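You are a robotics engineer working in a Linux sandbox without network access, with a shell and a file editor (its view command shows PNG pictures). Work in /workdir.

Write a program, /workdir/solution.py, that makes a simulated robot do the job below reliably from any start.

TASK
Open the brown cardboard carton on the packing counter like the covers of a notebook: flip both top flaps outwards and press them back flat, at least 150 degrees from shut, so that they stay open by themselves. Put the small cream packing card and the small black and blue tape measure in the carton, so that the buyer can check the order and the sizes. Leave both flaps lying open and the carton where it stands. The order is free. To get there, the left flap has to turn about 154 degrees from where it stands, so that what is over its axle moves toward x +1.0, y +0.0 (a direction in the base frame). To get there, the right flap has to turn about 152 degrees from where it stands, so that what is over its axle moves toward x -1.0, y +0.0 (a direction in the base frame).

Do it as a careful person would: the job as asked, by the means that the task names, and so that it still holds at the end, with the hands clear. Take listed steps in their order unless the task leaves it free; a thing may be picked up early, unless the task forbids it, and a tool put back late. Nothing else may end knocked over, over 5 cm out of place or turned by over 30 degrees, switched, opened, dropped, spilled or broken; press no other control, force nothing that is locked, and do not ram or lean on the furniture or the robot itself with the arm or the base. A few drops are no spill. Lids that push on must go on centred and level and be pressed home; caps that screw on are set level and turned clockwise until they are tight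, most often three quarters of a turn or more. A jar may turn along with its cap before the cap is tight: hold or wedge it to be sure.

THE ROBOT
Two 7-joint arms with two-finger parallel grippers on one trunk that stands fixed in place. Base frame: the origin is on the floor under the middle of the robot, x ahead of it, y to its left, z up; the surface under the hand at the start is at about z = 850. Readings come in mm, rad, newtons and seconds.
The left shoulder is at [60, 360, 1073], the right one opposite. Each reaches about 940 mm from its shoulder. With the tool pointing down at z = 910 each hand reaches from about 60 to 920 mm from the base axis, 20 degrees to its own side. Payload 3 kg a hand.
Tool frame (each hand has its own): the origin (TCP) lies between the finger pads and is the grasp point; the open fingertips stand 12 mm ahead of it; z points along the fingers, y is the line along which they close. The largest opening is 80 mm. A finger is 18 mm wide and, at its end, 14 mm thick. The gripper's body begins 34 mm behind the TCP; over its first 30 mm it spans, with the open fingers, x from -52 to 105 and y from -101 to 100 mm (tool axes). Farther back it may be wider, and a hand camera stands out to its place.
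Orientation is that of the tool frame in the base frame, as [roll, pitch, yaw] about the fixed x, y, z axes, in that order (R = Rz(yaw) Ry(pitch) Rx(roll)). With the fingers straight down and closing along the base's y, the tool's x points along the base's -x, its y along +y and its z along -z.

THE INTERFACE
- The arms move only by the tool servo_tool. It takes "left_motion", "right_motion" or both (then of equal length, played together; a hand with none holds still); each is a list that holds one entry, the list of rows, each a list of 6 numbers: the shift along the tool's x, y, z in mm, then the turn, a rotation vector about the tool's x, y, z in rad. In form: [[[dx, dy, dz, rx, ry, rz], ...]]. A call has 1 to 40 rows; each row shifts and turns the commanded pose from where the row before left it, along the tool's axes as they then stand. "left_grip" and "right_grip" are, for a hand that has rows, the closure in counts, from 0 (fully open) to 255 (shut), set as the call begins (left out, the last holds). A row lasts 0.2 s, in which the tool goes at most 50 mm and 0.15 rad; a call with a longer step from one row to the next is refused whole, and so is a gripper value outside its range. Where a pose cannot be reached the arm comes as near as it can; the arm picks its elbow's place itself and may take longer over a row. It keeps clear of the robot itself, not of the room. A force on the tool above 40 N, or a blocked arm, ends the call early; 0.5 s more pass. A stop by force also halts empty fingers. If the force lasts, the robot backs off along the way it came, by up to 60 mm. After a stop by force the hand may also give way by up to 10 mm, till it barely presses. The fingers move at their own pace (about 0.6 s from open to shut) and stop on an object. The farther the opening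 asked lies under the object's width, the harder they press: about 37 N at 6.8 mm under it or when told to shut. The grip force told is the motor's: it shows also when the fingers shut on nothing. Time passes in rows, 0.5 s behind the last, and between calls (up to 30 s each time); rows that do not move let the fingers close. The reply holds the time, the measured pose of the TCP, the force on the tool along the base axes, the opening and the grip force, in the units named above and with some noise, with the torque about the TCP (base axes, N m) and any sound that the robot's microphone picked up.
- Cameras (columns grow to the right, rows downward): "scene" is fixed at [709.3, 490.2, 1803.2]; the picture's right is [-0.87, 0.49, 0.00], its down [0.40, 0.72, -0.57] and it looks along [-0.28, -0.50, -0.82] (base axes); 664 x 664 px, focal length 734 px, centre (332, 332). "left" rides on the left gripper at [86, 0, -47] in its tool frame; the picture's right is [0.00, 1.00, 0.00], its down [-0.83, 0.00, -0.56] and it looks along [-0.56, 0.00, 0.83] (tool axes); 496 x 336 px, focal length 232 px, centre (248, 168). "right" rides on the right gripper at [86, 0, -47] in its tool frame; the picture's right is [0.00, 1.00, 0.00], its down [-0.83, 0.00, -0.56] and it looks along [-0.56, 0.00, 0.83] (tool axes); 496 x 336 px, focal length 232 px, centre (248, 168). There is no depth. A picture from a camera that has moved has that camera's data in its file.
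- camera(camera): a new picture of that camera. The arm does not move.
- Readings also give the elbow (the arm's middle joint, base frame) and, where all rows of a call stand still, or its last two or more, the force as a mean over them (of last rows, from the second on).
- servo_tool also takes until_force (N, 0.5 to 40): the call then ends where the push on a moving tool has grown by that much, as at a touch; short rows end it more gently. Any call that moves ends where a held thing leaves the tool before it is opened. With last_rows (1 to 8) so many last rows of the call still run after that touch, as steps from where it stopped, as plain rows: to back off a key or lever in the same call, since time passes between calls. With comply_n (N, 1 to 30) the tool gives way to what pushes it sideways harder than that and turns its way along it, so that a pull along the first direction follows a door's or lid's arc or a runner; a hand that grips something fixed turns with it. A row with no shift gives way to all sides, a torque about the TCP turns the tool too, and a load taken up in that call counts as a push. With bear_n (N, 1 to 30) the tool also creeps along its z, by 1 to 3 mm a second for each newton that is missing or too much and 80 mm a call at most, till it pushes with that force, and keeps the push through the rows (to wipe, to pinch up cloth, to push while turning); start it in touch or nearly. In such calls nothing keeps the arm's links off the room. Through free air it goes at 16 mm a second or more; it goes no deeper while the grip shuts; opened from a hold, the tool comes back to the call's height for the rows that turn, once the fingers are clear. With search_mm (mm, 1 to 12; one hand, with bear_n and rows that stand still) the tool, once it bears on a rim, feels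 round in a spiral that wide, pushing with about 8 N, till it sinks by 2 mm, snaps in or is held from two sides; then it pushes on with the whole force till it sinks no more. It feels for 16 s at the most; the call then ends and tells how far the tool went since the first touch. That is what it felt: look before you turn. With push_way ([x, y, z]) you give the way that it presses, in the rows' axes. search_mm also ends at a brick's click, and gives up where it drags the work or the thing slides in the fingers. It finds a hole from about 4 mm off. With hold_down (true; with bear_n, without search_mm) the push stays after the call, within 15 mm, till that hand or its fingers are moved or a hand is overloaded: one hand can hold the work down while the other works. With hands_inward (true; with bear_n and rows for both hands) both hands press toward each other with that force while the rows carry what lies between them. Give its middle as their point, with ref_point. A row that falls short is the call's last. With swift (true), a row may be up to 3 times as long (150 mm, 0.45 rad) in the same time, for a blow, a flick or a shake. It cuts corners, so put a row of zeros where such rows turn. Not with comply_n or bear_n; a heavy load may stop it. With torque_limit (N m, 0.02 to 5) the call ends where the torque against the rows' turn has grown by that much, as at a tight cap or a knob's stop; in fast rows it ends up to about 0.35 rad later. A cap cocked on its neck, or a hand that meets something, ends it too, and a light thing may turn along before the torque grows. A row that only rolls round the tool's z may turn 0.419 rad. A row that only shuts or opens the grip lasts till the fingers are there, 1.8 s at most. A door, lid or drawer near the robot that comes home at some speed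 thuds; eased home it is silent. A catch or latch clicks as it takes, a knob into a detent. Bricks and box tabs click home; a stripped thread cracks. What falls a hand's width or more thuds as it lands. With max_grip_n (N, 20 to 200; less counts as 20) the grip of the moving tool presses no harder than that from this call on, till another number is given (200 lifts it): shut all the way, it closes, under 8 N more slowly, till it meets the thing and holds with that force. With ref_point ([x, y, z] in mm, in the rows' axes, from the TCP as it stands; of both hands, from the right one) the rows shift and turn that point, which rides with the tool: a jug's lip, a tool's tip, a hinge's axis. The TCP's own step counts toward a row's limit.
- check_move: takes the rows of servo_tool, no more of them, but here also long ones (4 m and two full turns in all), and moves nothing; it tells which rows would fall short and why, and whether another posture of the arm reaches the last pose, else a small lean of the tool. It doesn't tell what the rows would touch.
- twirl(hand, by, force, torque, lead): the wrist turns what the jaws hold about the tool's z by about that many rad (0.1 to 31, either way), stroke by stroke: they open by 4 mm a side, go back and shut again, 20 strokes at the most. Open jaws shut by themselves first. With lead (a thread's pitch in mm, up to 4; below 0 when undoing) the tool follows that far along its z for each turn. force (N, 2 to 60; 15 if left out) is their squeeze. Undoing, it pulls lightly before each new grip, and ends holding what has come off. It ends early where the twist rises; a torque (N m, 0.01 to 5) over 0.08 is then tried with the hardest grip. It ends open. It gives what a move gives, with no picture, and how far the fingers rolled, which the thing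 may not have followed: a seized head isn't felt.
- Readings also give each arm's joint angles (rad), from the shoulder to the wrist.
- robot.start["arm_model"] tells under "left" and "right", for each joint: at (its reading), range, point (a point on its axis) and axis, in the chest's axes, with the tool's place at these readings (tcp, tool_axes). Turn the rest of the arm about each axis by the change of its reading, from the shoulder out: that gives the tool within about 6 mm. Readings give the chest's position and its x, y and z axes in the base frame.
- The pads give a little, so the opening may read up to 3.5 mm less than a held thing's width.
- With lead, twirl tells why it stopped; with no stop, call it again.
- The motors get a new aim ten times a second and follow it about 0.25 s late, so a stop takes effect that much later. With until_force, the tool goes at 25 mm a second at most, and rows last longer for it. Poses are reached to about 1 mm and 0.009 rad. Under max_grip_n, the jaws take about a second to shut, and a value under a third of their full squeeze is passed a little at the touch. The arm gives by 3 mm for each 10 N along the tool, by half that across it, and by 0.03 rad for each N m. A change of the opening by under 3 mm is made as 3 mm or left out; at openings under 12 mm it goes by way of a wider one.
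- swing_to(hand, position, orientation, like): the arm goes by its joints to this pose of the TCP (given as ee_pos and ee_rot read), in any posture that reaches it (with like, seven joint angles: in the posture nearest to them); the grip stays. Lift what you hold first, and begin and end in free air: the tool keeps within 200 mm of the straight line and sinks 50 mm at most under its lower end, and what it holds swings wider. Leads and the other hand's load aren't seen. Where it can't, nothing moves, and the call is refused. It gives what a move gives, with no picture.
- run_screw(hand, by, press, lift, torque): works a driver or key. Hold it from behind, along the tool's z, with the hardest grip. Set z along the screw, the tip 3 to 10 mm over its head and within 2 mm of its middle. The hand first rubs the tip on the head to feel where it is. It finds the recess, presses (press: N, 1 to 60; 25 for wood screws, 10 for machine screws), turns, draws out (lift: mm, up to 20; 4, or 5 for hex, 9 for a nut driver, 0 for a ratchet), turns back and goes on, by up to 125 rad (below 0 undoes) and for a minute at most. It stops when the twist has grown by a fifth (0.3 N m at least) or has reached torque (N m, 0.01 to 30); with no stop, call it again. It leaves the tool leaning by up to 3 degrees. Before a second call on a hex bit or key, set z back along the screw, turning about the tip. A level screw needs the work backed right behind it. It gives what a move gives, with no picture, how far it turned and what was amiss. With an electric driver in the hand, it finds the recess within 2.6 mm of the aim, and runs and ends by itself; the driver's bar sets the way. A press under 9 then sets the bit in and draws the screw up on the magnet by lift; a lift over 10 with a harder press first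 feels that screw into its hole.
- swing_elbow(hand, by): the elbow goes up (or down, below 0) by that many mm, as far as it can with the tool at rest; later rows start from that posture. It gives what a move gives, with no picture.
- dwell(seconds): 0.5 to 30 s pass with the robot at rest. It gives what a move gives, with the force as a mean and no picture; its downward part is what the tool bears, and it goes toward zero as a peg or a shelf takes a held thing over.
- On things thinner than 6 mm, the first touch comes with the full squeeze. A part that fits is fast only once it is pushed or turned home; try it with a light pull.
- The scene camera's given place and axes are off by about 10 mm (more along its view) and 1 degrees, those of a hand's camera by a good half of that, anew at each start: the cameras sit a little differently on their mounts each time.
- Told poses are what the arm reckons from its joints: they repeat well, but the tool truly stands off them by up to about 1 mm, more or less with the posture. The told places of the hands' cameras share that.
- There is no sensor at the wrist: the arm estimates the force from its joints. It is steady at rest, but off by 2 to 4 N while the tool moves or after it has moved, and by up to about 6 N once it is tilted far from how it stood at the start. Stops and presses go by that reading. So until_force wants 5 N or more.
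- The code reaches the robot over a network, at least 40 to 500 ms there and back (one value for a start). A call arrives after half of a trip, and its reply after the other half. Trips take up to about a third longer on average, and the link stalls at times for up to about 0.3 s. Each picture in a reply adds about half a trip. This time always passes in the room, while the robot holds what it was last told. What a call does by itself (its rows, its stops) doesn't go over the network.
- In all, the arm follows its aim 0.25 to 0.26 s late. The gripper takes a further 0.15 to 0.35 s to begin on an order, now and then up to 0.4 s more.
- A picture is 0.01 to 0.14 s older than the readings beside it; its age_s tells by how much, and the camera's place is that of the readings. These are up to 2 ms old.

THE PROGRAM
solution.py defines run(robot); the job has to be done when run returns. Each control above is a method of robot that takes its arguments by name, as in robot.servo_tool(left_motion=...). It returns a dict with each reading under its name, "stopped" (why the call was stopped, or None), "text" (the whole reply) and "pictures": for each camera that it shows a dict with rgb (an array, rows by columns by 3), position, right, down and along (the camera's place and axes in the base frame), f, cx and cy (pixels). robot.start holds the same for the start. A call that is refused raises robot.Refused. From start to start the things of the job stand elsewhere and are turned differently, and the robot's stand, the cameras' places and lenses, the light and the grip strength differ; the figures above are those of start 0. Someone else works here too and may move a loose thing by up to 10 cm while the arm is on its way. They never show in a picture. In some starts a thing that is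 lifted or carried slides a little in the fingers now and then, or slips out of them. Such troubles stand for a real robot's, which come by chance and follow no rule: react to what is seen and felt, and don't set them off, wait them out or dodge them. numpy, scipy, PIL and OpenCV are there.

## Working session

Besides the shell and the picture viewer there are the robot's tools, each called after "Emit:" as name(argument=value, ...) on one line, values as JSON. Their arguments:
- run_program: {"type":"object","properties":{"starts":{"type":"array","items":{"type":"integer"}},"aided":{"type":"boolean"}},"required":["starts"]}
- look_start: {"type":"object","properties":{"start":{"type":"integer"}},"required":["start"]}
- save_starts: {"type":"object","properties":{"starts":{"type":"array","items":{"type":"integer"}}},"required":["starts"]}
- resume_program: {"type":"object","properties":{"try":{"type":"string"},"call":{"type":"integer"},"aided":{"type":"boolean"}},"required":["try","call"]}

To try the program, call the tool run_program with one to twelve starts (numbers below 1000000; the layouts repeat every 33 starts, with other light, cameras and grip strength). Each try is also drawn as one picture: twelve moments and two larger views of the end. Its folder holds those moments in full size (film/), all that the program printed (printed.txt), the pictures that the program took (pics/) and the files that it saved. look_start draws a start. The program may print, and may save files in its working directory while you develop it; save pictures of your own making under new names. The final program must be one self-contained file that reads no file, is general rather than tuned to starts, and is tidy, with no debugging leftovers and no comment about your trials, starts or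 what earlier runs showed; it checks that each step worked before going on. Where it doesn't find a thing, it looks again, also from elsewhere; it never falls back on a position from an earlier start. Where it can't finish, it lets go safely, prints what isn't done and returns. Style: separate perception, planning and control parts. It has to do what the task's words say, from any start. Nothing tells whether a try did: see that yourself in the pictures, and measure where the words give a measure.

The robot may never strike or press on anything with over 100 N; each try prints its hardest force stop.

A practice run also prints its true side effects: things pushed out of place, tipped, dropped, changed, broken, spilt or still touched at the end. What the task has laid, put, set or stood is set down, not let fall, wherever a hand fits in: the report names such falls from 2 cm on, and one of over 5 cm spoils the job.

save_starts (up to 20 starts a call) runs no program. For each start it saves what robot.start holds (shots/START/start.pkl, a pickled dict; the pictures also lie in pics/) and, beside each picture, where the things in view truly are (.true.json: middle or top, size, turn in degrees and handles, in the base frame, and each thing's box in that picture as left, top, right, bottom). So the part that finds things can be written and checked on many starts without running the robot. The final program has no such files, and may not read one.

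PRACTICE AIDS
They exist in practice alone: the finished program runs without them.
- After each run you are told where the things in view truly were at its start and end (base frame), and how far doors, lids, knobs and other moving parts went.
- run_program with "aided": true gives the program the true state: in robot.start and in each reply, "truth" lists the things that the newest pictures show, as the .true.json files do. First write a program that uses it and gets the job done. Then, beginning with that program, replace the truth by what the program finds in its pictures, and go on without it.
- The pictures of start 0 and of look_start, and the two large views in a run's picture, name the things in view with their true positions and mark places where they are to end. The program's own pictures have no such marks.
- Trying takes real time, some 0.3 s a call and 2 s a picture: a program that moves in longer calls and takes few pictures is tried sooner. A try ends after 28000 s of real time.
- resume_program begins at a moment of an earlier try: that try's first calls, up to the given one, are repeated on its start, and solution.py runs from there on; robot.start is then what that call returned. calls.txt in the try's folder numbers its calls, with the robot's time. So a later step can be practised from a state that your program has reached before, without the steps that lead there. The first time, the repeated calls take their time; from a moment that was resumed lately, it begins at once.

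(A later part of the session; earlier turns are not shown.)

```bash
cd /workdir; ls; ls dev dev/src runs; wc -l dev/src/*.py dev/debug.py; cat dev/mk.sh; cat dev/src/00_head.py
```

```text
dev
pics
runs
shots
solution.py
start0
dev:
a.png
b.png
debug.py
e1.py
e10.py
e11.py
e2.py
e3.py
e4.py
e5.py
e6.py
e7.py
e8.py
e9.py
k1.py
kin.py
lib.py
m0.png
m12.png
m24.png
m36.png
mk.sh
old
src
summ.py
t1.py
t2.py
t3.py
vis.py

dev/src:
00_head.py
10_view.py
11_things.py
12_room.py
20_plan.py
30_control.py
40_job.py

runs:
003_start0
004_start0
005_start0
006_start32
007_start3
008_start41
008_start45
008_start48
008_start51
008_start56
008_start68
009_start0
010_start0
011_start0
012_start0
013_start17
013_start19
013_start2
013_start23
013_start29
013_start8
  229 dev/src/00_head.py
  134 dev/src/10_view.py
  217 dev/src/11_things.py
   77 dev/src/12_room.py
  291 dev/src/20_plan.py
  107 dev/src/30_control.py
  254 dev/src/40_job.py
   60 dev/debug.py
 1369 total
cd /workdir; cat dev/src/*.py > solution.py; [ "$1" = clean ] || cat dev/debug.py >> solution.py; python3 -c "import ast;ast.parse(open('solution.py').read())"; wc -l solution.py
"""Open the carton and put the tape measure and the packing card in it.

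The order of work is: the flap away from the tape measure, the tape measure, the other flap (which
might have covered it), the card. A flap is hooked with the shut fingers and swung over. The card is
slid part way over the counter's edge, scooped up by its faces and let down on the lower finger.

Units are mm, rad and N, in the robot's base frame unless said otherwise.
"""
import copy
import itertools
from collections import Counter
from dataclasses import dataclass, replace
from typing import NamedTuple

import cv2
import numpy as np
from scipy import ndimage
from scipy.optimize import least_squares
from scipy.spatial import cKDTree
from scipy.spatial.transform import Rotation

deg = np.radians
AHEAD, LEFT, UP = np.eye(3)
HANDS = ("left", "right")

# The counter and the things of the job.
TOP = 850.0
HANDLE_DEPTH, HANDLE_TOP = 40.0, TOP - 48   # the cupboard handles below the counter's edge
HALF_WIDTH, HALF_LENGTH = 118.5, 185.0      # the carton, across and along its hinges
RIM, HINGE, SHIRTS = TOP + 89, TOP + 91, TOP + 79
SHIRTS_HALF_WIDTH, SHIRTS_HALF_LENGTH = 108.0, 138.0
FLAP_WIDTH, FLAP_HALF_LENGTH, BOARD = 114.0, 183.0, 3.0
FLAP_OPEN = deg(157)                        # the 150 degrees asked for, and a margin for measuring
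CARD_LENGTH, CARD_WIDTH = 127.0, 76.0
TAPE_LENGTH, TAPE_THICKNESS, TAPE_HEIGHT = 72.0, 32.0, 67.0

# The hand, in its tool frame.
SHUT, WIDE = 0.0, 80.0
TIP, FINGER_HALF_WIDTH = 12.0, 9.0
CAMERA_PLACE = np.array([86.0, 0.0, -47.0])
CAMERA_PITCH = deg(34.3)
CAMERA_AXES = np.array([[0.0, -np.cos(CAMERA_PITCH), -np.sin(CAMERA_PITCH)],
                        [1.0, 0.0, 0.0],
                        [0.0, -np.sin(CAMERA_PITCH), np.cos(CAMERA_PITCH)]])


class Setback(Exception):
    """A step did not work out; the job takes stock and goes on from what it then sees."""


# ======================================================================================
# Geometry
# ======================================================================================

def unit(vector):
    return vector / np.linalg.norm(vector, axis=-1, keepdims=True)


def heading(yaw):
    return np.array([np.cos(yaw), np.sin(yaw), 0.0])


def folded(yaw):
    """The same line's direction, within a quarter turn of 0."""
    return (yaw + np.pi / 2) % np.pi - np.pi / 2


def turn(rotation_vector):
    return Rotation.from_rotvec(rotation_vector).as_matrix()


def frame(z, x):
    """The axes whose z is given and whose x is as near to the given one as it can be."""
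    z = unit(z)
    x = unit(x - z * (x @ z))
    return np.column_stack([x, np.cross(z, x), z])


def at_height(point, z):
    return np.array([point[0], point[1], z])


def rectangle(middle, half_a, half_b):
    return np.array([middle + i * half_a + j * half_b for i, j in ((-1, -1), (1, -1), (1, 1), (-1, 1))])


def patch(corners, pitch=10.0):
    """A grid of points on a parallelogram."""
    side_a, side_b = corners[1] - corners[0], corners[3] - corners[0]
    a, b = (np.linspace(0, 1, int(np.linalg.norm(side) / pitch) + 2) for side in (side_a, side_b))
    return (corners[0] + a[:, None, None] * side_a + b[None, :, None] * side_b).reshape(-1, 3)


class Pose(NamedTuple):
    position: np.ndarray
    axes: np.ndarray

    def shifted(self, shift):
        return Pose(self.position + shift, self.axes)

    def carried(self, thing, goal):
        """This pose, moved along with a thing that goes to its goal."""
        rotation = turn((goal.yaw - thing.yaw) * UP)
        return Pose(goal.middle + rotation @ (self.position - thing.middle), rotation @ self.axes)

    def local(self, points):
        return (points - self.position) @ self.axes

    def turn_to(self, other):
        """The rotation vector, in this pose's axes, that leads to the other's axes."""
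        return Rotation.from_matrix(self.axes.T @ other.axes).as_rotvec()

    def distance(self, other):
        """A measure in mm of both shift and turn."""
        return np.linalg.norm(other.position - self.position) + 100 * np.linalg.norm(self.turn_to(other))


def in_steps(path, step, angle):
    """The poses that divide a path into steps no longer than these, without its first."""
    poses = []
    for a, b in zip(path, path[1:]):
        shift, twist = b.position - a.position, a.turn_to(b)
        count = int(max(np.linalg.norm(shift) / step, np.linalg.norm(twist) / angle)) + 1
        poses += [Pose(a.position + shift * part, a.axes @ turn(twist * part))
                  for part in np.arange(1, count + 1) / count]
    return poses


@dataclass(frozen=True)
class Carton:
    """Flap `side` (+1 or -1) has its hinge at side * HALF_WIDTH along `across`."""
    x: float
    y: float
    yaw: float
    plus_angle: float
    minus_angle: float

    @property
    def across(self):
        return heading(self.yaw)

    @property
    def along(self):
        return heading(self.yaw + np.pi / 2)

    def point(self, across, along, z):
        return np.array([self.x, self.y, z]) + across * self.across + along * self.along

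    def local(self, points):
        """Coordinates across and along, from the middle."""
        return (points - self.point(0, 0, 0)) @ np.column_stack([self.across, self.along])

    def angle(self, side):
        return self.plus_angle if side > 0 else self.minus_angle

    def with_angle(self, side, angle):
        return replace(self, **{"plus_angle" if side > 0 else "minus_angle": angle})

    def flap(self, side):
        half = FLAP_WIDTH / 2 * (UP * np.sin(self.angle(side)) - side * self.across * np.cos(self.angle(side)))
        return rectangle(self.point(side * HALF_WIDTH, 0, HINGE) + half, half, FLAP_HALF_LENGTH * self.along)

    def holds(self, thing):
        """Whether a thing lies within the walls, and not on a flap."""
        across, along = self.local(thing.middle)
        return abs(across) < HALF_WIDTH and abs(along) < HALF_LENGTH and self.angle(across) > deg(60)

    def outline(self, z):
        return rectangle(self.point(0, 0, z), HALF_WIDTH * self.across, HALF_LENGTH * self.along)

    def hulls(self):
        return [np.concatenate([self.outline(TOP), self.outline(HINGE)]), self.flap(1), self.flap(-1)]

    def points(self):
        foot, rim = self.outline(TOP), self.outline(RIM)
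        faces = [np.array([foot[i - 1], foot[i], rim[i], rim[i - 1]]) for i in range(4)]
        faces += [self.flap(side) + BOARD / 2 * UP for side in (-1, 1)]
        return np.concatenate([patch(face, 12.0) for face in faces])


@dataclass(frozen=True)
class Card:
    """It lies flat at height `level`; `yaw` is the direction of its short sides."""
    x: float
    y: float
    yaw: float
    level: float

    @property
    def middle(self):
        return np.array([self.x, self.y, self.level + 0.5])

    def hull(self):
        return rectangle(self.middle, CARD_WIDTH / 2 * heading(self.yaw), CARD_LENGTH / 2 * heading(self.yaw + np.pi / 2))


@dataclass(frozen=True)
class Tape:
    """The D-shaped case stands on its flat base or lies on a side; `yaw` is the direction of its length."""
    x: float
    y: float
    yaw: float
    level: float
    upright: bool

    @property
    def middle(self):
        return np.array([self.x, self.y, self.level + (TAPE_HEIGHT if self.upright else TAPE_THICKNESS) / 2])

    def hull(self):
        arc = [(np.cos(angle), np.sin(angle)) for angle in np.linspace(0, np.pi, 9)]
        profile = np.array(arc + [(-1, -1), (1, -1)]) * [TAPE_LENGTH / 2 - 1, TAPE_HEIGHT / 2]
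        sideways = heading(self.yaw + np.pi / 2)
        crown, normal = (UP, sideways) if self.upright else (sideways, UP)
        face = self.middle + profile @ np.array([heading(self.yaw), crown])
        return np.concatenate([face + side * (TAPE_THICKNESS / 2 - 1.5) * normal for side in (-1, 1)])


@dataclass
class Scene:
    """What is known of the room. A thing that is None has to be looked for."""
    edge: float
    wall: float
    carton: Carton
    clutter: np.ndarray
    card: Card = None
    tape: Tape = None
```

```bash
cd /workdir; cat dev/src/10_view.py dev/src/11_things.py
```

```text
# ======================================================================================
# Perception
# ======================================================================================

def sample(image, pixels):
    """The image's values at a two-dimensional array of pixels; 0 outside of it."""
    return cv2.remap(image, pixels.astype(np.float32), None, cv2.INTER_LINEAR)


def ramp(value, low, high):
    return np.clip((value - low) / (high - low), 0.0, 1.0).astype(np.float32)


class Lens(NamedTuple):
    """How a hand camera differs from its data: a shift and a turn in its axes, and its colour cast."""
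    mount: np.ndarray = np.zeros(6)
    tint: np.ndarray = np.ones(3)


class View:
    """A hand camera's picture, with its colours scaled so that the counter's white is (1, 1, 1)."""

    def __init__(self, picture, hand, opening, lens):
        self.rgb = cv2.GaussianBlur(np.asarray(picture["rgb"], np.float32), (0, 0), 0.7)
        self.hand, self.focal = hand, float(picture["f"])
        self.middle = np.array([picture["cx"], picture["cy"]]) - 0.5
        told_axes = np.column_stack([picture[name] for name in ("right", "down", "along")])
        self.told = Pose(np.array(picture["position"], float), Rotation.from_matrix(told_axes).as_matrix())
        self.clear = self._clear_of_fingers(opening)
        self.pale = self.rgb[(self.rgb.min(2) > np.maximum(0.7 * self.rgb.max(2), 70)) & (self.clear > 0)]
        self.white = np.percentile(self.pale.max(1), 60) if len(self.pale) > 3000 else 220.0
        self.mount(lens.mount)
        self.balance(lens.tint)

    def mount(self, mount):
        self.position = self.told.position + self.told.axes @ mount[:3]
        self.axes = self.told.axes @ turn(mount[3:])

    def balance(self, tint):
        self.colour = (self.rgb / (self.white * tint)).astype(np.float32)

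    def _clear_of_fingers(self, opening):
        """1 where the picture shows the room, 0 where it may show the hand's own fingers."""
        clear = np.ones(self.rgb.shape[:2], np.float32)
        for side in (-1, 1):
            corners = np.array([(x, side * (opening / 2 + y), z) for x in (-16, 16)
                                for y, z in ((-8, 17), (22, 17), (-8, -16), (40, -34), (-2, -34))])
            local = (corners - CAMERA_PLACE) @ CAMERA_AXES
            pixels = self.middle + self.focal * local[:, :2] / local[:, 2:]
            cv2.fillConvexPoly(clear, cv2.convexHull(pixels.astype(np.int32)), 0.0)
        return clear

    def without(self, hulls):
        """The same view, with what these convex bodies cover left out."""
        view = copy.copy(self)
        view.clear = self.clear.copy()
        for hull in hulls:
            pixels = np.clip(self.project(hull), -1e4, 1e4).astype(np.int32)
            cv2.fillConvexPoly(view.clear, cv2.convexHull(pixels), 0.0)
        return view

    def project(self, points):
        local = (points - self.position) @ self.axes
        return self.middle + self.focal * local[..., :2] / np.maximum(local[..., 2:], 1.0)

    def rays(self, pixels):
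        flat = (pixels - self.middle) / self.focal
        return np.concatenate([flat, np.ones_like(flat[..., :1])], axis=-1) @ self.axes.T

    def on_level(self, pixels, z):
        rays = self.rays(pixels)
        return self.position + rays * (z - self.position[2]) / np.minimum(rays[..., 2:], -0.05)

    def pixels_per_mm(self, point):
        return self.focal / np.linalg.norm(point - self.position)


def colour_cast(views):
    pale = np.concatenate([view.pale[view.pale.max(1) > 0.8 * view.white] for view in views])
    pale = pale[pale.max(1) < 250]
    if len(pale) < 1000:
        return np.ones(3)
    tint = np.median(pale / pale.max(1, keepdims=True), axis=0)
    return tint / tint.max()


def shared_features(views):
    """For each pair of views: both, and the pixels at which they show the same features."""
    sift = cv2.SIFT_create(contrastThreshold=0.015)
    features = []
    for view in views:
        keys, descriptors = sift.detectAndCompute(view.rgb.mean(2).astype(np.uint8), view.clear.astype(np.uint8))
        if len(keys) > 1:
            features.append((view, np.array([key.pt for key in keys]) - 0.25, descriptors))
    pairs = []
    for (view_a, pixels_a, marks_a), (view_b, pixels_b, marks_b) in itertools.combinations(features, 2):
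        matches = cv2.BFMatcher().knnMatch(marks_a, marks_b, k=2)
        good = np.array([(a.queryIdx, a.trainIdx) for a, b in matches if a.distance < 0.75 * b.distance])
        if len(good) and np.linalg.norm(view_a.position - view_b.position) > 40:
            pairs.append((view_a, view_b, pixels_a[good[:, 0]], pixels_b[good[:, 1]]))
    return pairs


def calibrate(views):
    """Find both hands' lenses, such that the rays of shared features meet, and apply them to the views."""
    pairs = shared_features(views)
    spread = np.array([5.0] * 3 + [deg(0.5)] * 3)

    def mounts(scaled):
        return dict(zip(HANDS, scaled.reshape(2, 6) * spread))

    def misses(scaled):
        for view in views:
            view.mount(mounts(scaled)[view.hand])
        result = [0.5 * scaled]
        for a, b, pixels_a, pixels_b in pairs:
            rays_a, rays_b, base = a.rays(pixels_a), b.rays(pixels_b), b.position - a.position
            plane_a, plane_b = np.cross(base, rays_a), np.cross(base, rays_b)
            slope = np.hypot(np.linalg.norm(plane_a @ b.axes[:, :2], axis=1),
                             np.linalg.norm(plane_b @ a.axes[:, :2], axis=1))
            result.append(a.focal * np.sum(plane_a * rays_b, axis=1) / slope)
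        return np.concatenate(result)

    scaled = np.zeros(12)
    for tolerance in (3.0, 1.0, 0.4):
        scaled = least_squares(misses, scaled, loss="cauchy", f_scale=tolerance).x
    lenses = {hand: Lens(mount, colour_cast([view for view in views if view.hand == hand]))
              for hand, mount in mounts(scaled).items()}
    for view in views:
        view.mount(lenses[view.hand].mount)
        view.balance(lenses[view.hand].tint)
    return lenses


def warmth(view):
    """High on cardboard and on the card; linear in the colours, so that blur does not shift its edges."""
    return view.colour[..., 1] - view.colour[..., 2]


def cardboard(view):
    red, green, blue = np.moveaxis(view.colour, 2, 0)
    return ramp((red - blue) / (red + 0.12), 0.12, 0.5) * ramp((green - blue) / (red + 0.12), 0.02, 0.1)


def cream(view):
    red, green, blue = np.moveaxis(view.colour, 2, 0)
    yellow = ramp((green - blue) / (green + 0.05), 0.015, 0.06) * ramp(blue / (red + 0.01), 0.55, 0.7)
    return cv2.morphologyEx(yellow * ramp(green, 0.35, 0.55), cv2.MORPH_CLOSE, np.ones((5, 5)))


def black_or_blue(view):
    red, _, blue = np.moveaxis(view.colour, 2, 0)
    return ramp(red, 0.65, 0.35) * ramp((red - blue) / (red + 0.12), 0.35, 0.15)


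def blueness(view):
    red, _, blue = np.moveaxis(view.colour, 2, 0)
    return ramp((blue - red) / (blue + 0.1), 0.15, 0.35)


def silhouette(view, hull):
    """Points along the outline of a convex body, as weights on its corners, and the outline's normals there."""
    pixels = view.project(hull)
    ring = cv2.convexHull(pixels.astype(np.float32), returnPoints=False)[:, 0]
    corners, weights, normals = np.eye(len(hull)), [], []
    for i, j in zip(ring, np.roll(ring, -1)):
        count = int(np.sqrt(np.linalg.norm(hull[j] - hull[i])))
        part = (np.arange(count)[:, None] + 0.5) / count
        weights.append((1 - part) * corners[i] + part * corners[j])
        normals.append(np.tile(unit(pixels[j] - pixels[i] + 1e-9)[::-1] * [1, -1], (count, 1)))
    return np.concatenate(weights), np.concatenate(normals)


def across_outline(view, image, points, normals, steps):
    """The image at these steps (in pixels) out from each point of an outline, and which points are in view."""
    lines = view.project(points)[:, None] + normals[:, None] * steps[:, None]
    return sample(image, lines), sample(view.clear, lines).min(1) > 0.99


def stands_out(views, images, hull, margin):
    """By how much the images are higher just inside of a body's outline than just outside."""
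    falls = []
    for view, image in zip(views, images):
        weights, normals = silhouette(view, hull)
        steps = np.array([-1, 1]) * max(margin * view.pixels_per_mm(hull.mean(0)), 2.0)
        values, seen = across_outline(view, image, weights @ hull, normals, steps)
        falls.append((values[:, 0] - values[:, 1])[seen])
    falls = np.concatenate(falls)
    return falls.sum() / (len(falls) + 10)


def edge_offsets(view, image, points, normals, reach):
    """How far out from each point the image falls off, whether it does, and whether the point is in view."""
    reach = np.ceil(max(reach * view.pixels_per_mm(points.mean(0)), 2.0))
    steps = np.arange(-reach - 2, reach + 2.1, 0.5)
    profile, seen = across_outline(view, image, points, normals, steps)
    fall = profile[:, :-8] - profile[:, 8:]
    best = np.argmax(fall * (1 - 0.2 * np.abs(steps[4:-4]) / reach), axis=1)
    window = profile[np.arange(len(points))[:, None], best[:, None] + np.arange(9)]
    drops = np.maximum(window[:, :-1] - window[:, 1:], 0) + 1e-6
    offsets = steps[best] + drops @ (np.arange(8) + 0.5) * 0.5 / drops.sum(1)
    return offsets, seen & (window[:, 0] - window[:, -1] > np.maximum(0.35 * window[:, 0], 0.03)), seen


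def fit_outline(views, images, guess, spreads, hulls_of, reaches):
    """Change the fields of `guess` that `spreads` names, till its outline lies on the images' edges.

    Gives the result and the share of its outline in view that lies on an edge.
    """
    first, spread = np.array([getattr(guess, name) for name in spreads]), np.array(list(spreads.values()))

    def model(scaled):
        return replace(guess, **dict(zip(spreads, first + scaled * spread)))

    def misses(scaled, targets):
        hulls = hulls_of(model(scaled))
        return np.concatenate([scaled] + [np.sum((view.project(weights @ hulls[part]) - pixels) * normals, axis=1)
                                          for view, part, weights, pixels, normals in targets])

    scaled = np.zeros(len(spreads))
    for reach in reaches:
        targets, in_view = [], 0
        for (view, image), (part, hull) in itertools.product(zip(views, images), enumerate(hulls_of(model(scaled)))):
            weights, normals = silhouette(view, hull)
            offsets, found, seen = edge_offsets(view, image, weights @ hull, normals, reach)
            pixels = view.project(weights @ hull) + offsets[:, None] * normals
            targets.append((view, part, weights[found], pixels[found], normals[found]))
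            in_view += seen.sum()
        scaled = least_squares(misses, scaled, args=(targets,), loss="cauchy", f_scale=reach / 5).x
    tolerance = max(1.5, 2.5 * max(view.pixels_per_mm(hulls_of(guess)[0].mean(0)) for view in views))
    return model(scaled), np.sum(np.abs(misses(scaled, targets)[len(spreads):]) < tolerance) / max(in_view, 30)


def level_grid(low, high, pitch, z):
    x, y = np.meshgrid(np.arange(low[0], high[0], pitch), np.arange(low[1], high[1], pitch), indexing="ij")
    return np.stack([x, y, np.full(x.shape, z)], axis=-1)


def blobs(views, images, low, high, z, least_width):
    """The patches that the images agree on at a height, each as x, y, short side, long side, yaw of the short side."""
    pitch = 3.0
    grid = level_grid(low, high, pitch, z)
    total, count = 0.0, 0.0
    for view, image in zip(views, images):
        pixels = view.project(grid)
        seen = sample(view.clear, pixels) > 0.99
        total, count = total + sample(image, pixels) * seen, count + seen
    mask = ndimage.binary_closing(total > 0.55 * np.maximum(count, 1), iterations=3)
    labels, number = ndimage.label(ndimage.binary_opening(mask, iterations=int(least_width / pitch / 2)))
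    result = []
    for label in range(1, number + 1):
        (x, y), (a, b), angle = cv2.minAreaRect(grid[labels == label][:, :2].astype(np.float32))
        result.append((x, y, min(a, b), max(a, b), folded(deg(angle) + (np.pi / 2 if a > b else 0))))
    return result


def best_fit(fits, least_support):
    thing, support = max(fits, key=lambda fit: fit[1], default=(None, 0.0))
    return thing if support > least_support else None


def fit_carton(views, guess):
    images = [warmth(view) for view in views]
    for side in (-1, 1):
        angles = np.append(guess.angle(side), deg(np.arange(0, 171, 5)))
        scores = np.array([stands_out(views, images, guess.with_angle(side, angle).flap(side), 8.0) for angle in angles])
        if scores.max() > max(1.3 * scores[0], 0.08):
            guess = guess.with_angle(side, angles[scores.argmax()])
    spreads = {"x": 30, "y": 30, "yaw": 0.2, "plus_angle": 0.3, "minus_angle": 0.3}
    return fit_outline(views, images, guess, spreads, lambda carton: [carton.flap(1), carton.flap(-1)], (16, 8, 4, 4))


def brown_patches(views):
    patches = blobs(views, [cardboard(view) for view in views], (100, -700), (1150, 800), HINGE + 8, 40)
    return sorted((patch for patch in patches if patch[3] > 250), key=lambda patch: -patch[2] * patch[3])


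def find_carton(views, last=None):
    """The carton with its flaps' angles: near where it was last seen, or else wherever it stands."""
    carton = best_fit([fit_carton(views, last)], 0.55) if last else None
    if carton:
        return carton
    guesses = []
    for x, y, _, _, yaw in brown_patches(views):
        yaw, shifts = (last.yaw, np.arange(-1.5, 1.6, 0.25) * FLAP_WIDTH) if last else (yaw, [0])
        guesses += [Carton(*(np.array([x, y]) + shift * heading(yaw)[:2]), yaw, 0.2, 0.2) for shift in shifts]
    return best_fit([fit_carton(views, guess) for guess in guesses], 0.55)


def fit_card(views, guess):
    images = [cv2.morphologyEx(warmth(view), cv2.MORPH_CLOSE, np.ones((5, 5))) for view in views]
    card, support = fit_outline(views, images, guess, {"x": 30, "y": 30, "yaw": 0.3}, lambda card: [card.hull()], (18, 9, 4, 4))
    return replace(card, yaw=folded(card.yaw)), support


def places(views, scene):
    """Where a loose thing may lie, as views, corners and height: in or on the carton, and on the counter."""
    middle = scene.carton.point(0, 0, 0)[:2]
    around = [view.without(scene.carton.hulls()) for view in views]
    return [(views, middle - 300, middle + 300, SHIRTS), (around, (scene.edge, -900), (scene.wall, 900), TOP)]


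def find_card(views, scene, last=None):
    """The card: near where it is expected, or else wherever it lies."""
    card = best_fit([fit_card(views, last)], 0.6) if last else None
    if card:
        return card
    images, fits = [cream(view) for view in views], []
    for some, low, high, level in places(views, scene):
        for x, y, short, long, yaw in blobs(some, images, low, high, level, 25):
            guess = Card(x, y, yaw, level)
            if 70 < long < 170 and short < 110 and (level == SHIRTS) == scene.carton.holds(guess):
                fits.append(fit_card(some, guess))
    return best_fit(fits, 0.5)


def fit_tape(views, images, guess):
    spreads = {"x": 30, "y": 30, "yaw": 0.5, "level": 10 if len(views) > 1 else 0.01}
    return fit_outline(views, images, guess, spreads, lambda tape: [tape.hull()], (10, 6, 4, 4))


def shows_blue(views, tape):
    points = tape.middle + (tape.hull() - tape.middle) * np.linspace(0.1, 1, 10)[:, None, None]
    return max(sample(blueness(view), view.project(points)).mean() for view in views) > 0.02


def find_tape(views, scene, last=None):
    """The tape measure: near where it is expected, or else wherever it stands or lies."""
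    images, fits = [black_or_blue(view) for view in views], []
    for some, low, high, level in places(views, scene):
        if last and abs(last.level - level) < 40:
            tape = best_fit([fit_tape(some, images, last)], 0.7)
            if tape:
                return tape
        for upright in (True, False):
            for x, y, _, long, _ in blobs(some, images, low, high, Tape(0, 0, 0, level, upright).middle[2], 15):
                choices = [Tape(x, y, yaw, level, upright) for yaw in deg(np.arange(0, 180 if upright else 360, 20))]
                if 35 < long < 130 and shows_blue(some, choices[0]):
                    scores = [stands_out(some, images, tape.hull(), 5.0) for tape in choices]
                    fits.append(fit_tape(some, images, choices[np.argmax(scores)]))
    return best_fit(fits, 0.55)


def card_in_fingers(view):
    """Whether the card shows, edge on, as a pale line against the dark shirts."""
    rows = slice(int(view.middle[1] - 10), int(view.middle[1] + 50))
    strip = view.colour[rows, int(view.middle[0]) - 25:int(view.middle[0]) + 26, 1]
    line = cv2.morphologyEx(strip, cv2.MORPH_TOPHAT, np.ones((1, 21)))
    return np.median(line.max(1)) > 0.12
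```

```bash
cd /workdir; cat dev/src/12_room.py dev/src/20_plan.py
```

```text
def find_counter(views):
    """The x of the counter's front edge and of the wall behind it, or None."""
    pitch = 2.0
    grid = level_grid((150, -650), (1250, 500), pitch, TOP)
    steps, ridges = [], []
    for view in views:
        pixels = view.project(grid)
        seen = ndimage.minimum_filter1d(sample(view.clear, pixels), 15, axis=0) > 0.99
        level = np.log(sample(view.colour.mean(2), pixels) + 0.1)
        step = ndimage.gaussian_filter1d(level, 1.0, axis=0, order=1)
        ridge = ndimage.gaussian_filter1d(level, 2.0, axis=0, order=2)
        steps.append(np.where(seen, np.clip(step, -0.03, 0.03), np.nan))
        ridges.append(np.where(seen, np.clip(ridge, -0.004, 0.004), np.nan))
    x = grid[:, 0, 0]

    def profile(images):
        stack = np.concatenate(images, axis=1)
        return np.nansum(stack, axis=1) / (np.isfinite(stack).sum(1) + 100)

    front = profile(steps) * (x < 650)
    if front.max() < 0.008:
        return None
    near = np.abs(x - x[front.argmax()]) <= 3 * pitch
    edge = np.average(x[near], weights=np.maximum(front[near] - 0.5 * front.max(), 0))
    return edge, x[np.argmax(profile(ridges) * (x > edge + 400))]


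def agreement(views, images, grid):
    """How well the fine detail of the images matches at each point of a level grid."""
    total, own, count = 0.0, 0.0, 0.0
    for view, image in zip(views, images):
        pixels = view.project(grid)
        seen = cv2.blur(sample(view.clear, pixels), (9, 9)) > 0.99
        detail = sample(image, pixels)
        detail -= cv2.blur(detail, (7, 7))
        detail *= (seen / np.sqrt(cv2.blur((detail ** 2).sum(2), (7, 7)) + 0.02 ** 2))[..., None]
        total, own, count = total + detail, own + (detail ** 2).sum(2), count + seen
    shared = cv2.blur((total ** 2).sum(2) - own, (7, 7)) / np.maximum(count * (count - 1), 1)
    return np.where(count >= 3, shared - 0.6 / np.maximum(count, 1), 0).astype(np.float32)


def find_clutter(views, edge, wall):
    """Points on what stands on the counter: where the views agree, and most see nothing better along their rays."""
    pitch, low = 3.0, np.array([edge + 10, -750])
    floor = np.array([(x, y, TOP) for x in (edge - 250, edge + 4) for y in (-250, 250)])
    views = [view.without([floor + (view.position[1] + y) * LEFT for y in (-450, 0, 450)]) for view in views]
    grids = [level_grid(low, (wall - 20, 800), pitch, z) for z in TOP + np.arange(0, 250, 8.0)]
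    images = [np.log(view.colour + 0.15) @ np.array([[0.33, 0.7], [0.33, 0], [0.33, -0.7]], np.float32) for view in views]
    scores = [agreement(views, images, grid) for grid in grids]
    points = np.concatenate([grid[score > 0.2] for grid, score in zip(grids, scores)])
    values = np.concatenate([score[score > 0.2] for score in scores])
    votes = np.zeros(len(points))
    for view in views:
        rows, columns = view.clear.shape
        pixels = np.mgrid[:columns:2, :rows:2].T
        best = np.max([sample(score, (view.on_level(pixels, grid[0, 0, 2])[..., 1::-1] - low[::-1]) / pitch)
                       for grid, score in zip(grids, scores)], axis=0)
        at = (view.project(points) / 2).T[::-1]
        rival = ndimage.map_coordinates(best * view.clear[::2, ::2], at, order=1)
        votes += (rival > 0) * np.where(values > 0.85 * rival, 1.0, -2.0)
    points = points[(votes > 0) & (points[:, 2] > TOP + 10)]
    return points[cKDTree(points).query_ball_point(points, 14.0, return_length=True) >= 18]


def columns_under(points, scene):
    """Solid columns under the points that belong to none of the things of the job."""
    other = np.any(np.abs(scene.carton.local(points)) > np.array([HALF_WIDTH, HALF_LENGTH]) + 22, axis=1)
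    for thing, radius in ((scene.tape, 52), (scene.card, 70)):
        if thing:
            other &= np.linalg.norm((points - thing.middle)[:, :2], axis=1) > radius
    tops = {}
    for x, y, z in points[other]:
        cell = (round(x / 12) * 12, round(y / 12) * 12)
        tops[cell] = max(z, tops.get(cell, TOP))
    return np.array([(x, y, z) for (x, y), top in tops.items() for z in np.arange(top, TOP, -25)]).reshape(-1, 3)


# ======================================================================================
# Planning
# ======================================================================================

WRIST_REACH = (285.0, 800.0)    # how near to its shoulder, and how far from it, an arm takes its wrist
WRIST = np.array([0.0, 0.0, -210.0])
OVERHANG = 31.0                 # of the card, over the counter's edge
SCOOP_SKEW, SCOOP_TILT, LAY_TILT = deg(50), deg(35), deg(60)
SCOOP_DEPTH, HELD_DEPTH = 8.0, 3.0      # of the TCP beyond the card's edge: aimed at, and once it is gripped
SCOOP_OFFSET = 15.0             # of the TCP from the card's middle, toward the wrist


class Plan(NamedTuple):
    """Legs of poses for one hand. The first leg is the one pose where it waits, clear of everything."""
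    hand: str
    legs: list
    opening: float
    cost: float
    room: float
    goal: object = None

    @property
    def start(self):
        return self.legs[0][0]

    @property
    def path(self):
        return [pose for leg in self.legs for pose in leg]


def leaning(way, lean):
    """Tool axes with the camera toward `way` and the fingers pointing down and, by `lean`, that way too."""
    return frame(way * np.sin(lean) - UP * np.cos(lean), way)


def tool_pose(point, axes, tool_point):
    """The pose that puts this point of the tool at that point of the room."""
    return Pose(point - axes @ np.array(tool_point, float), axes)


def camera_pose(position, target, yaw):
    """The pose from which the hand's camera looks at a spot of the counter, the picture's top toward `yaw`."""
    position = np.array(position, float)
    along = unit(at_height(target, TOP) - position)
    return tool_pose(position, frame(along, np.cross(-heading(yaw), along)) @ CAMERA_AXES.T, CAMERA_PLACE)


def watch_poses(x, y):
    """Where the hands wait, out of each other's way, and see a carton that stands at x, y."""
    return {hand: camera_pose((min(x - 130, 480), y + side * 370, 1340), (x + 30, y + side * 60), deg(180 - side * 55))
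            for hand, side in zip(HANDS, (1, -1))}


def first_poses():
    return {"left": camera_pose((400, 170, 1340), (600, 140), np.pi),
            "right": camera_pose((400, -360, 1330), (560, -290), np.pi)}


def survey_poses(x, y, shift):
    """Pairs of poses that show the whole counter round a carton at x, y; `shift` moves the cameras."""
    table = (((530, 110, 120, 150, 155), (530, -430, 40, -370, 210)),
             ((540, 380, 120, 260, 205), (540, -150, 110, -170, 165)),
             ((380, 330, 60, 260, 175), (380, -170, 60, -120, 195)))
    return [{hand: camera_pose(np.array([place_x, y + place_y, 1325]) + shift, (x + aim_x, y + aim_y), deg(yaw))
             for hand, (place_x, place_y, aim_x, aim_y, yaw) in zip(HANDS, row)} for row in table]


def hand_boxes(opening):
    """The hand as boxes in its tool frame, each as its low and its high corner: the body, and the fingers."""
    body = [((-20, -100, -100), (20, 100, -34)), ((-32, -60, -110), (32, 60, -65)),
            ((-54, -17, -89), (-20, 17, -53)), ((20, -10, -90), (76, 10, -62)), ((76, -15, -85), (113, 15, -45)),
            ((-78, 12, -168), (-12, 78, -102)), ((-45, -45, -160), (45, 45, -100)), ((-55, -55, -310), (55, 55, -160))]
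    finger = np.array([((-9, 0, -6), (9, 15, TIP)), ((-9, 3, -14), (9, 21, -6)), ((-11, 8, -34), (11, 26, -14))])
    finger = finger + [0, opening / 2, 0]
    return np.array(body, float), np.concatenate([finger, np.sort(finger * [1, -1, 1], axis=1)])


def obstacles(scene, carton=True, tape=True):
    parts = [scene.clutter]
    if carton:
        parts.append(scene.carton.points())
    if tape and scene.tape:
        parts.append(scene.tape.hull())
    return np.concatenate(parts)


def clearance(scene, points, path, opening, load=None):
    """The least distance along a path, up to 40 mm, of the hand and its load from the points and the furniture."""
    body, fingers = hand_boxes(opening)
    boxes = np.concatenate([body, fingers] + ([[(load.min(0), load.max(0))]] if load is not None else []))
    corners = np.concatenate([list(itertools.product(*box.T)) for box in body])
    least = 40.0
    for pose in path[:1] + in_steps(path, 25.0, 0.2):
        local = pose.local(points)
        local = local[np.all((local > boxes[:, 0].min(0) - least) & (local < boxes[:, 1].max(0) + least), axis=1)]
        gaps = np.maximum(boxes[:, :1] - local, local - boxes[:, 1:])
        distances = np.linalg.norm(np.maximum(gaps, 0), axis=2) + np.minimum(gaps.max(2), 0)
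        x, _, z = (pose.position + corners @ pose.axes.T).T
        counter = np.maximum(scene.edge - x, z - TOP)
        handles = np.maximum(scene.edge - HANDLE_DEPTH - x, z - HANDLE_TOP)
        least = min(distances.min(initial=least), counter.min(), handles.min(), scene.wall - x.max())
        if least < 0:
            break
    return least


def routes(scene, start, goal, opening, load=None):
    """Ways to a pose, over whatever lies between: the shorter turn first, then the other way round."""
    points = obstacles(scene, tape=load is None or scene.tape is not None)
    needed = min(25.0, *(clearance(scene, points, [pose], opening, load) - 2 for pose in (start, goal)))
    if start.distance(goal) < 40:
        yield [goal]
        return
    for extra in (0, 2 * np.pi):
        for rise in (0, 50, 110, 180, 260):
            top = max(start.position[2], goal.position[2]) + rise
            over = [Pose(at_height(pose.position, top), pose.axes) for pose in (start, goal)]
            twist = -np.sign(start.turn_to(goal)[2]) * extra
            parts = np.linspace(0, 1, 5)
            across = [Pose(over[0].position + part * (over[1].position - over[0].position),
                           start.axes @ turn(part * start.turn_to(goal)) @ turn(part * twist * UP)) for part in parts]
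            if clearance(scene, points, [start] + across + [goal], opening, load) >= needed:
                yield across + [goal]
                break


def ranked(plans, hands_at, shoulders):
    """The plans that leave room for the hand, the most promising first."""
    def price(plan):
        reach = [np.linalg.norm(pose.position + pose.axes @ WRIST - shoulders[plan.hand]) for pose in plan.path]
        strain = max(0, WRIST_REACH[0] - min(reach)) + max(0, max(reach) - WRIST_REACH[1])
        squeeze = 3 * max(0, 20 - plan.room) + 30 * max(0, 6 - plan.room)
        return plan.cost + 10 * strain + squeeze + 0.05 * hands_at[plan.hand].distance(plan.start)

    return sorted((plan for plan in plans if plan.room > 0), key=price)


def flap_legs(carton, side, offset):
    """Wait above a flap's free edge, dip beside it, hook under it, swing it over, press it flat, and leave.

    The poses are those of the shut fingertips' leading edge, out from the hinge and up. Once the flap
    is hooked, that edge keeps to the flap's own circle till the flap is steep enough to slide on it.
    """
    way, angle = side * carton.across, max(carton.angle(side), deg(1))

    def pose(out, up, lean):
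        point = carton.point(side * HALF_WIDTH, offset, HINGE + up) + out * way
        return tool_pose(point, leaning(way, deg(lean)), (FINGER_HALF_WIDTH, 0, TIP))

    def polar(radius, bearing):
        return np.array([-radius * np.cos(bearing), radius * np.sin(bearing)])

    if angle < deg(30):
        out, up = polar(FLAP_WIDTH, angle) - [0, BOARD / 2]
        depth = min(9.0, up - (SHIRTS + 8.5 - HINGE))
        dip, hook = (out - 9, up - depth), (out + depth * np.tan(deg(30)) + 2.5, up - depth)
    else:
        dip, hook = polar(FLAP_WIDTH + 8, angle - deg(20)), polar(80, angle - deg(20))
    radius, first = np.hypot(*hook), np.arctan2(hook[1], -hook[0])
    turned = np.array([part for part in (3, 6, 10, 15, 20, 26, *range(35, 170, 12)) if first + deg(part) < deg(153)])
    radii = np.minimum(radius, np.interp(turned, (0, 10, 25, 45, 90), (radius, radius - 0.5, radius - 4, radius - 12, 80)))
    swing = [pose(*polar(r, first + deg(part)), np.interp(part, (0, 30), (30, 45))) for r, part in zip(radii, turned)]
    flat = pose(75, 29, 45)
    return [[pose(dip[0], dip[1] + 120, 30)], [pose(dip[0], dip[1] + 35, 30)], [pose(*dip, 30)], [pose(*hook, 30)],
            swing, [flat], [flat.shifted(90 * UP)]]


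def flap_plans(scene, side):
    points = obstacles(scene, carton=False)
    for offset in (0, -40, 40, -75, 75):
        legs = flap_legs(scene.carton, side, offset)
        room = clearance(scene, points, [pose for leg in legs for pose in leg], SHUT)
        for hand in HANDS:
            yield Plan(hand, legs, SHUT, 0.3 * abs(offset) + 60 * abs(twist_from_rest(legs[0][0], hand)), room)


def twist_from_rest(pose, hand):
    """About how far the last joint stands from the middle of its range, for a tool that points down."""
    bearing = np.arctan2(pose.position[1] - (360 if hand == "left" else -360), pose.position[0])
    twist = np.arctan2(-pose.axes[1, 0], -pose.axes[0, 0]) - bearing - np.pi / 4
    return (twist + np.pi) % (2 * np.pi) - np.pi


def tape_grasps(scene):
    """Wait above the tape measure, and come down with the fingers on both sides of it."""
    tape, points = scene.tape, obstacles(scene, tape=False)
    if tape.upright:
        grips = [(0, TAPE_THICKNESS, height, 2.0 * (height - 46)) for height in (46, 52, 58, 63)] + [(1, TAPE_LENGTH, 41, 90)]
    else:
        grips = [(0, TAPE_HEIGHT, 17, 0), (1, TAPE_LENGTH, 17, 40)]
    for (quarter, width, height, cost), half, lean in itertools.product(grips, (0, 1), deg([0, 20, -20, 35])):
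        axes = leaning(heading(tape.yaw + quarter * np.pi / 2 + half * np.pi), lean)
        grasp, opening = Pose(at_height(tape.middle, tape.level + height), axes), min(WIDE, width + 22)
        legs = [[grasp.shifted(-75 * axes[:, 2])], [grasp]]
        room = clearance(scene, points, [legs[0][0], grasp], opening)
        for hand in HANDS:
            yield Plan(hand, legs, opening, cost + 60 * abs(lean) + 15 * abs(twist_from_rest(grasp, hand)), room)


def tape_places(scene, pick, tape):
    """Stand the tape measure on the shirts in a corner of the carton, where a flap is open."""
    carton, points, grasp = scene.carton, obstacles(scene), pick.legs[1][0]
    sides = [side for side in (-1, 1) if carton.angle(side) > deg(120)]
    for side, end, quarter in itertools.product(sides, (-1, 1), range(4)):
        half_size = np.array([TAPE_LENGTH, TAPE_THICKNESS if tape.upright else TAPE_HEIGHT]) / 2
        x, y, _ = carton.point(side * 56, end * (SHIRTS_HALF_LENGTH - 18 - half_size[1 - quarter % 2]), 0)
        goal = replace(tape, x=x, y=y, yaw=carton.yaw + quarter * np.pi / 2, level=SHIRTS)
        down = grasp.carried(tape, goal)
        legs = [[down.shifted(45 * UP)], [down], [down.shifted(-70 * down.axes[:, 2])]]
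        on_card = scene.card is not None and np.linalg.norm(scene.card.middle - goal.middle) < 110
        cost = 0.3 * grasp.distance(down) + 15 * abs(twist_from_rest(down, pick.hand)) + 200 * on_card
        yield Plan(pick.hand, legs, pick.opening, cost, clearance(scene, points, [legs[0][0], down], pick.opening), goal)


def card_strokes(scene, goal, hands=HANDS):
    """Press on the far part of the card with both open fingers, and draw it toward its goal."""
    card, points = scene.card, obstacles(scene)
    goal = replace(goal, yaw=card.yaw + np.clip(goal.yaw - card.yaw, -deg(45), deg(45)))
    if abs(card.yaw) > deg(12):
        goal = replace(goal, x=max(goal.x, scene.edge + 55))
    for lean, back in itertools.product(deg([30, 15, 0, -15]), (24, 10)):
        way = heading(card.yaw)
        touch = tool_pose(card.middle + back * way + 4 * UP, leaning(-way, lean), (-np.sign(lean) * FINGER_HALF_WIDTH, 0, TIP))
        end = touch.carried(card, goal)
        legs = [[touch.shifted(110 * UP)], [touch], [end], [end.shifted(110 * UP)]]
        room = clearance(scene, points, [legs[0][0], touch, end], WIDE, touch.local(card.hull() + 4 * UP))
        for hand in hands:
            yield Plan(hand, legs, WIDE, 60 * abs(lean - deg(30)) + 2 * (24 - back), room, goal)


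def card_grip(yaw, skew, tilt):
    """Tool axes for a card that slopes down by `tilt` toward `yaw`; also its directions down the slope and along it."""
    along = heading(yaw + np.pi / 2)
    slope = turn(tilt * along)
    axes = slope @ frame(heading(yaw + skew), heading(yaw + skew + np.sign(skew) * np.pi / 2))
    return axes, slope @ heading(yaw), along


def card_scoop(scene, card, hand, skew, cost=0.0):
    """Bring the lower finger under the card's overhang, lift it a little, and (once it is gripped) take it away.

    The hand comes from the side, since there is no room for it between the counter and the shoulder.
    """
    axes, slope, along = card_grip(card.yaw, skew, SCOOP_TILT)
    inward = heading(card.yaw)
    rim = card.middle - CARD_WIDTH / 2 * inward - np.sign(skew) * SCOOP_OFFSET * along
    touch = Pose(rim + WIDE / 2 * np.cross(slope, along) + SCOOP_DEPTH * slope, axes)
    legs = [[touch.shifted(70 * UP - 29 * inward)], [touch.shifted(-8 * UP - 29 * inward), touch.shifted(-8 * UP)],
            [touch.shifted(14 * UP)], [touch.shifted(30 * UP + 10 * inward), touch.shifted(150 * UP + 45 * inward)]]
    room = clearance(scene, obstacles(scene), [pose for leg in legs for pose in leg], WIDE)
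    return Plan(hand, legs, WIDE, cost, room, (card, skew))


def card_stations(scene):
    """Places along the counter's edge to which the card can be slid, and from which it can be scooped up."""
    for shift, skew in itertools.product(np.arange(-240, 241, 15), (-SCOOP_SKEW, SCOOP_SKEW)):
        goal = Card(scene.edge + CARD_WIDTH / 2 - OVERHANG, scene.card.y + shift, 0.0, TOP)
        sliding = max(plan.room for plan in card_strokes(scene, goal))
        for hand in HANDS:
            plan = card_scoop(scene, goal, hand, skew, 0.5 * abs(shift) + 3 * max(0, 20 - sliding) + 200 * (hand == "left"))
            yield plan._replace(room=plan.room if sliding > 0 else sliding)


def held_card(pose, skew):
    """Where the card's corners are in the tool frame, once it is scooped up."""
    axes, slope, along = card_grip(0.0, skew, 0.0)
    middle = (CARD_WIDTH / 2 - HELD_DEPTH) * slope + np.sign(skew) * SCOOP_OFFSET * along
    return rectangle(middle, CARD_WIDTH / 2 * slope, CARD_LENGTH / 2 * along) @ axes


def card_places(scene, hand, skew):
    """Stand the card's far edge on the shirts; once the fingers are open, let it down and draw them out."""
    carton, points = scene.carton, obstacles(scene)
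    for yaw, across, along in itertools.product(deg(np.arange(0, 360, 15)), (0, -25, 25), (0, -35, 35, -65, 65)):
        goal = Card(*carton.point(across, along, 0)[:2], carton.yaw + yaw, SHIRTS)
        margin = np.min([SHIRTS_HALF_WIDTH, SHIRTS_HALF_LENGTH] - np.abs(carton.local(goal.hull())))
        apart = np.linalg.norm((patch(goal.hull())[:, None] - scene.tape.hull())[..., :2], axis=2).min() if scene.tape else 40
        if margin < 10 or apart < 20:
            continue
        axes, slope, sideways = card_grip(goal.yaw, skew, LAY_TILT)
        foot = goal.middle + CARD_WIDTH / 2 * heading(goal.yaw) - np.sign(skew) * SCOOP_OFFSET * sideways + 1.5 * UP
        down = Pose(foot - (CARD_WIDTH - HELD_DEPTH) * slope, axes)
        low = down.shifted(-11 * UP - 5 * heading(goal.yaw))
        out = low.shifted(-24 * heading(goal.yaw))
        legs = [[down.shifted(70 * UP)], [down], [low, out], [out.shifted(110 * UP)]]
        room = clearance(scene, points, [legs[0][0], down, low, out, legs[3][0]], WIDE)
        pointing = np.arctan2(axes[1, 2], axes[0, 2])
        cost = 80 * abs(pointing - deg(35 if hand == "right" else -35)) + 2 * max(0, 30 - margin) + 2 * max(0, 40 - apart)
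        yield Plan(hand, legs, WIDE, cost, room, replace(goal, yaw=folded(goal.yaw)))
```

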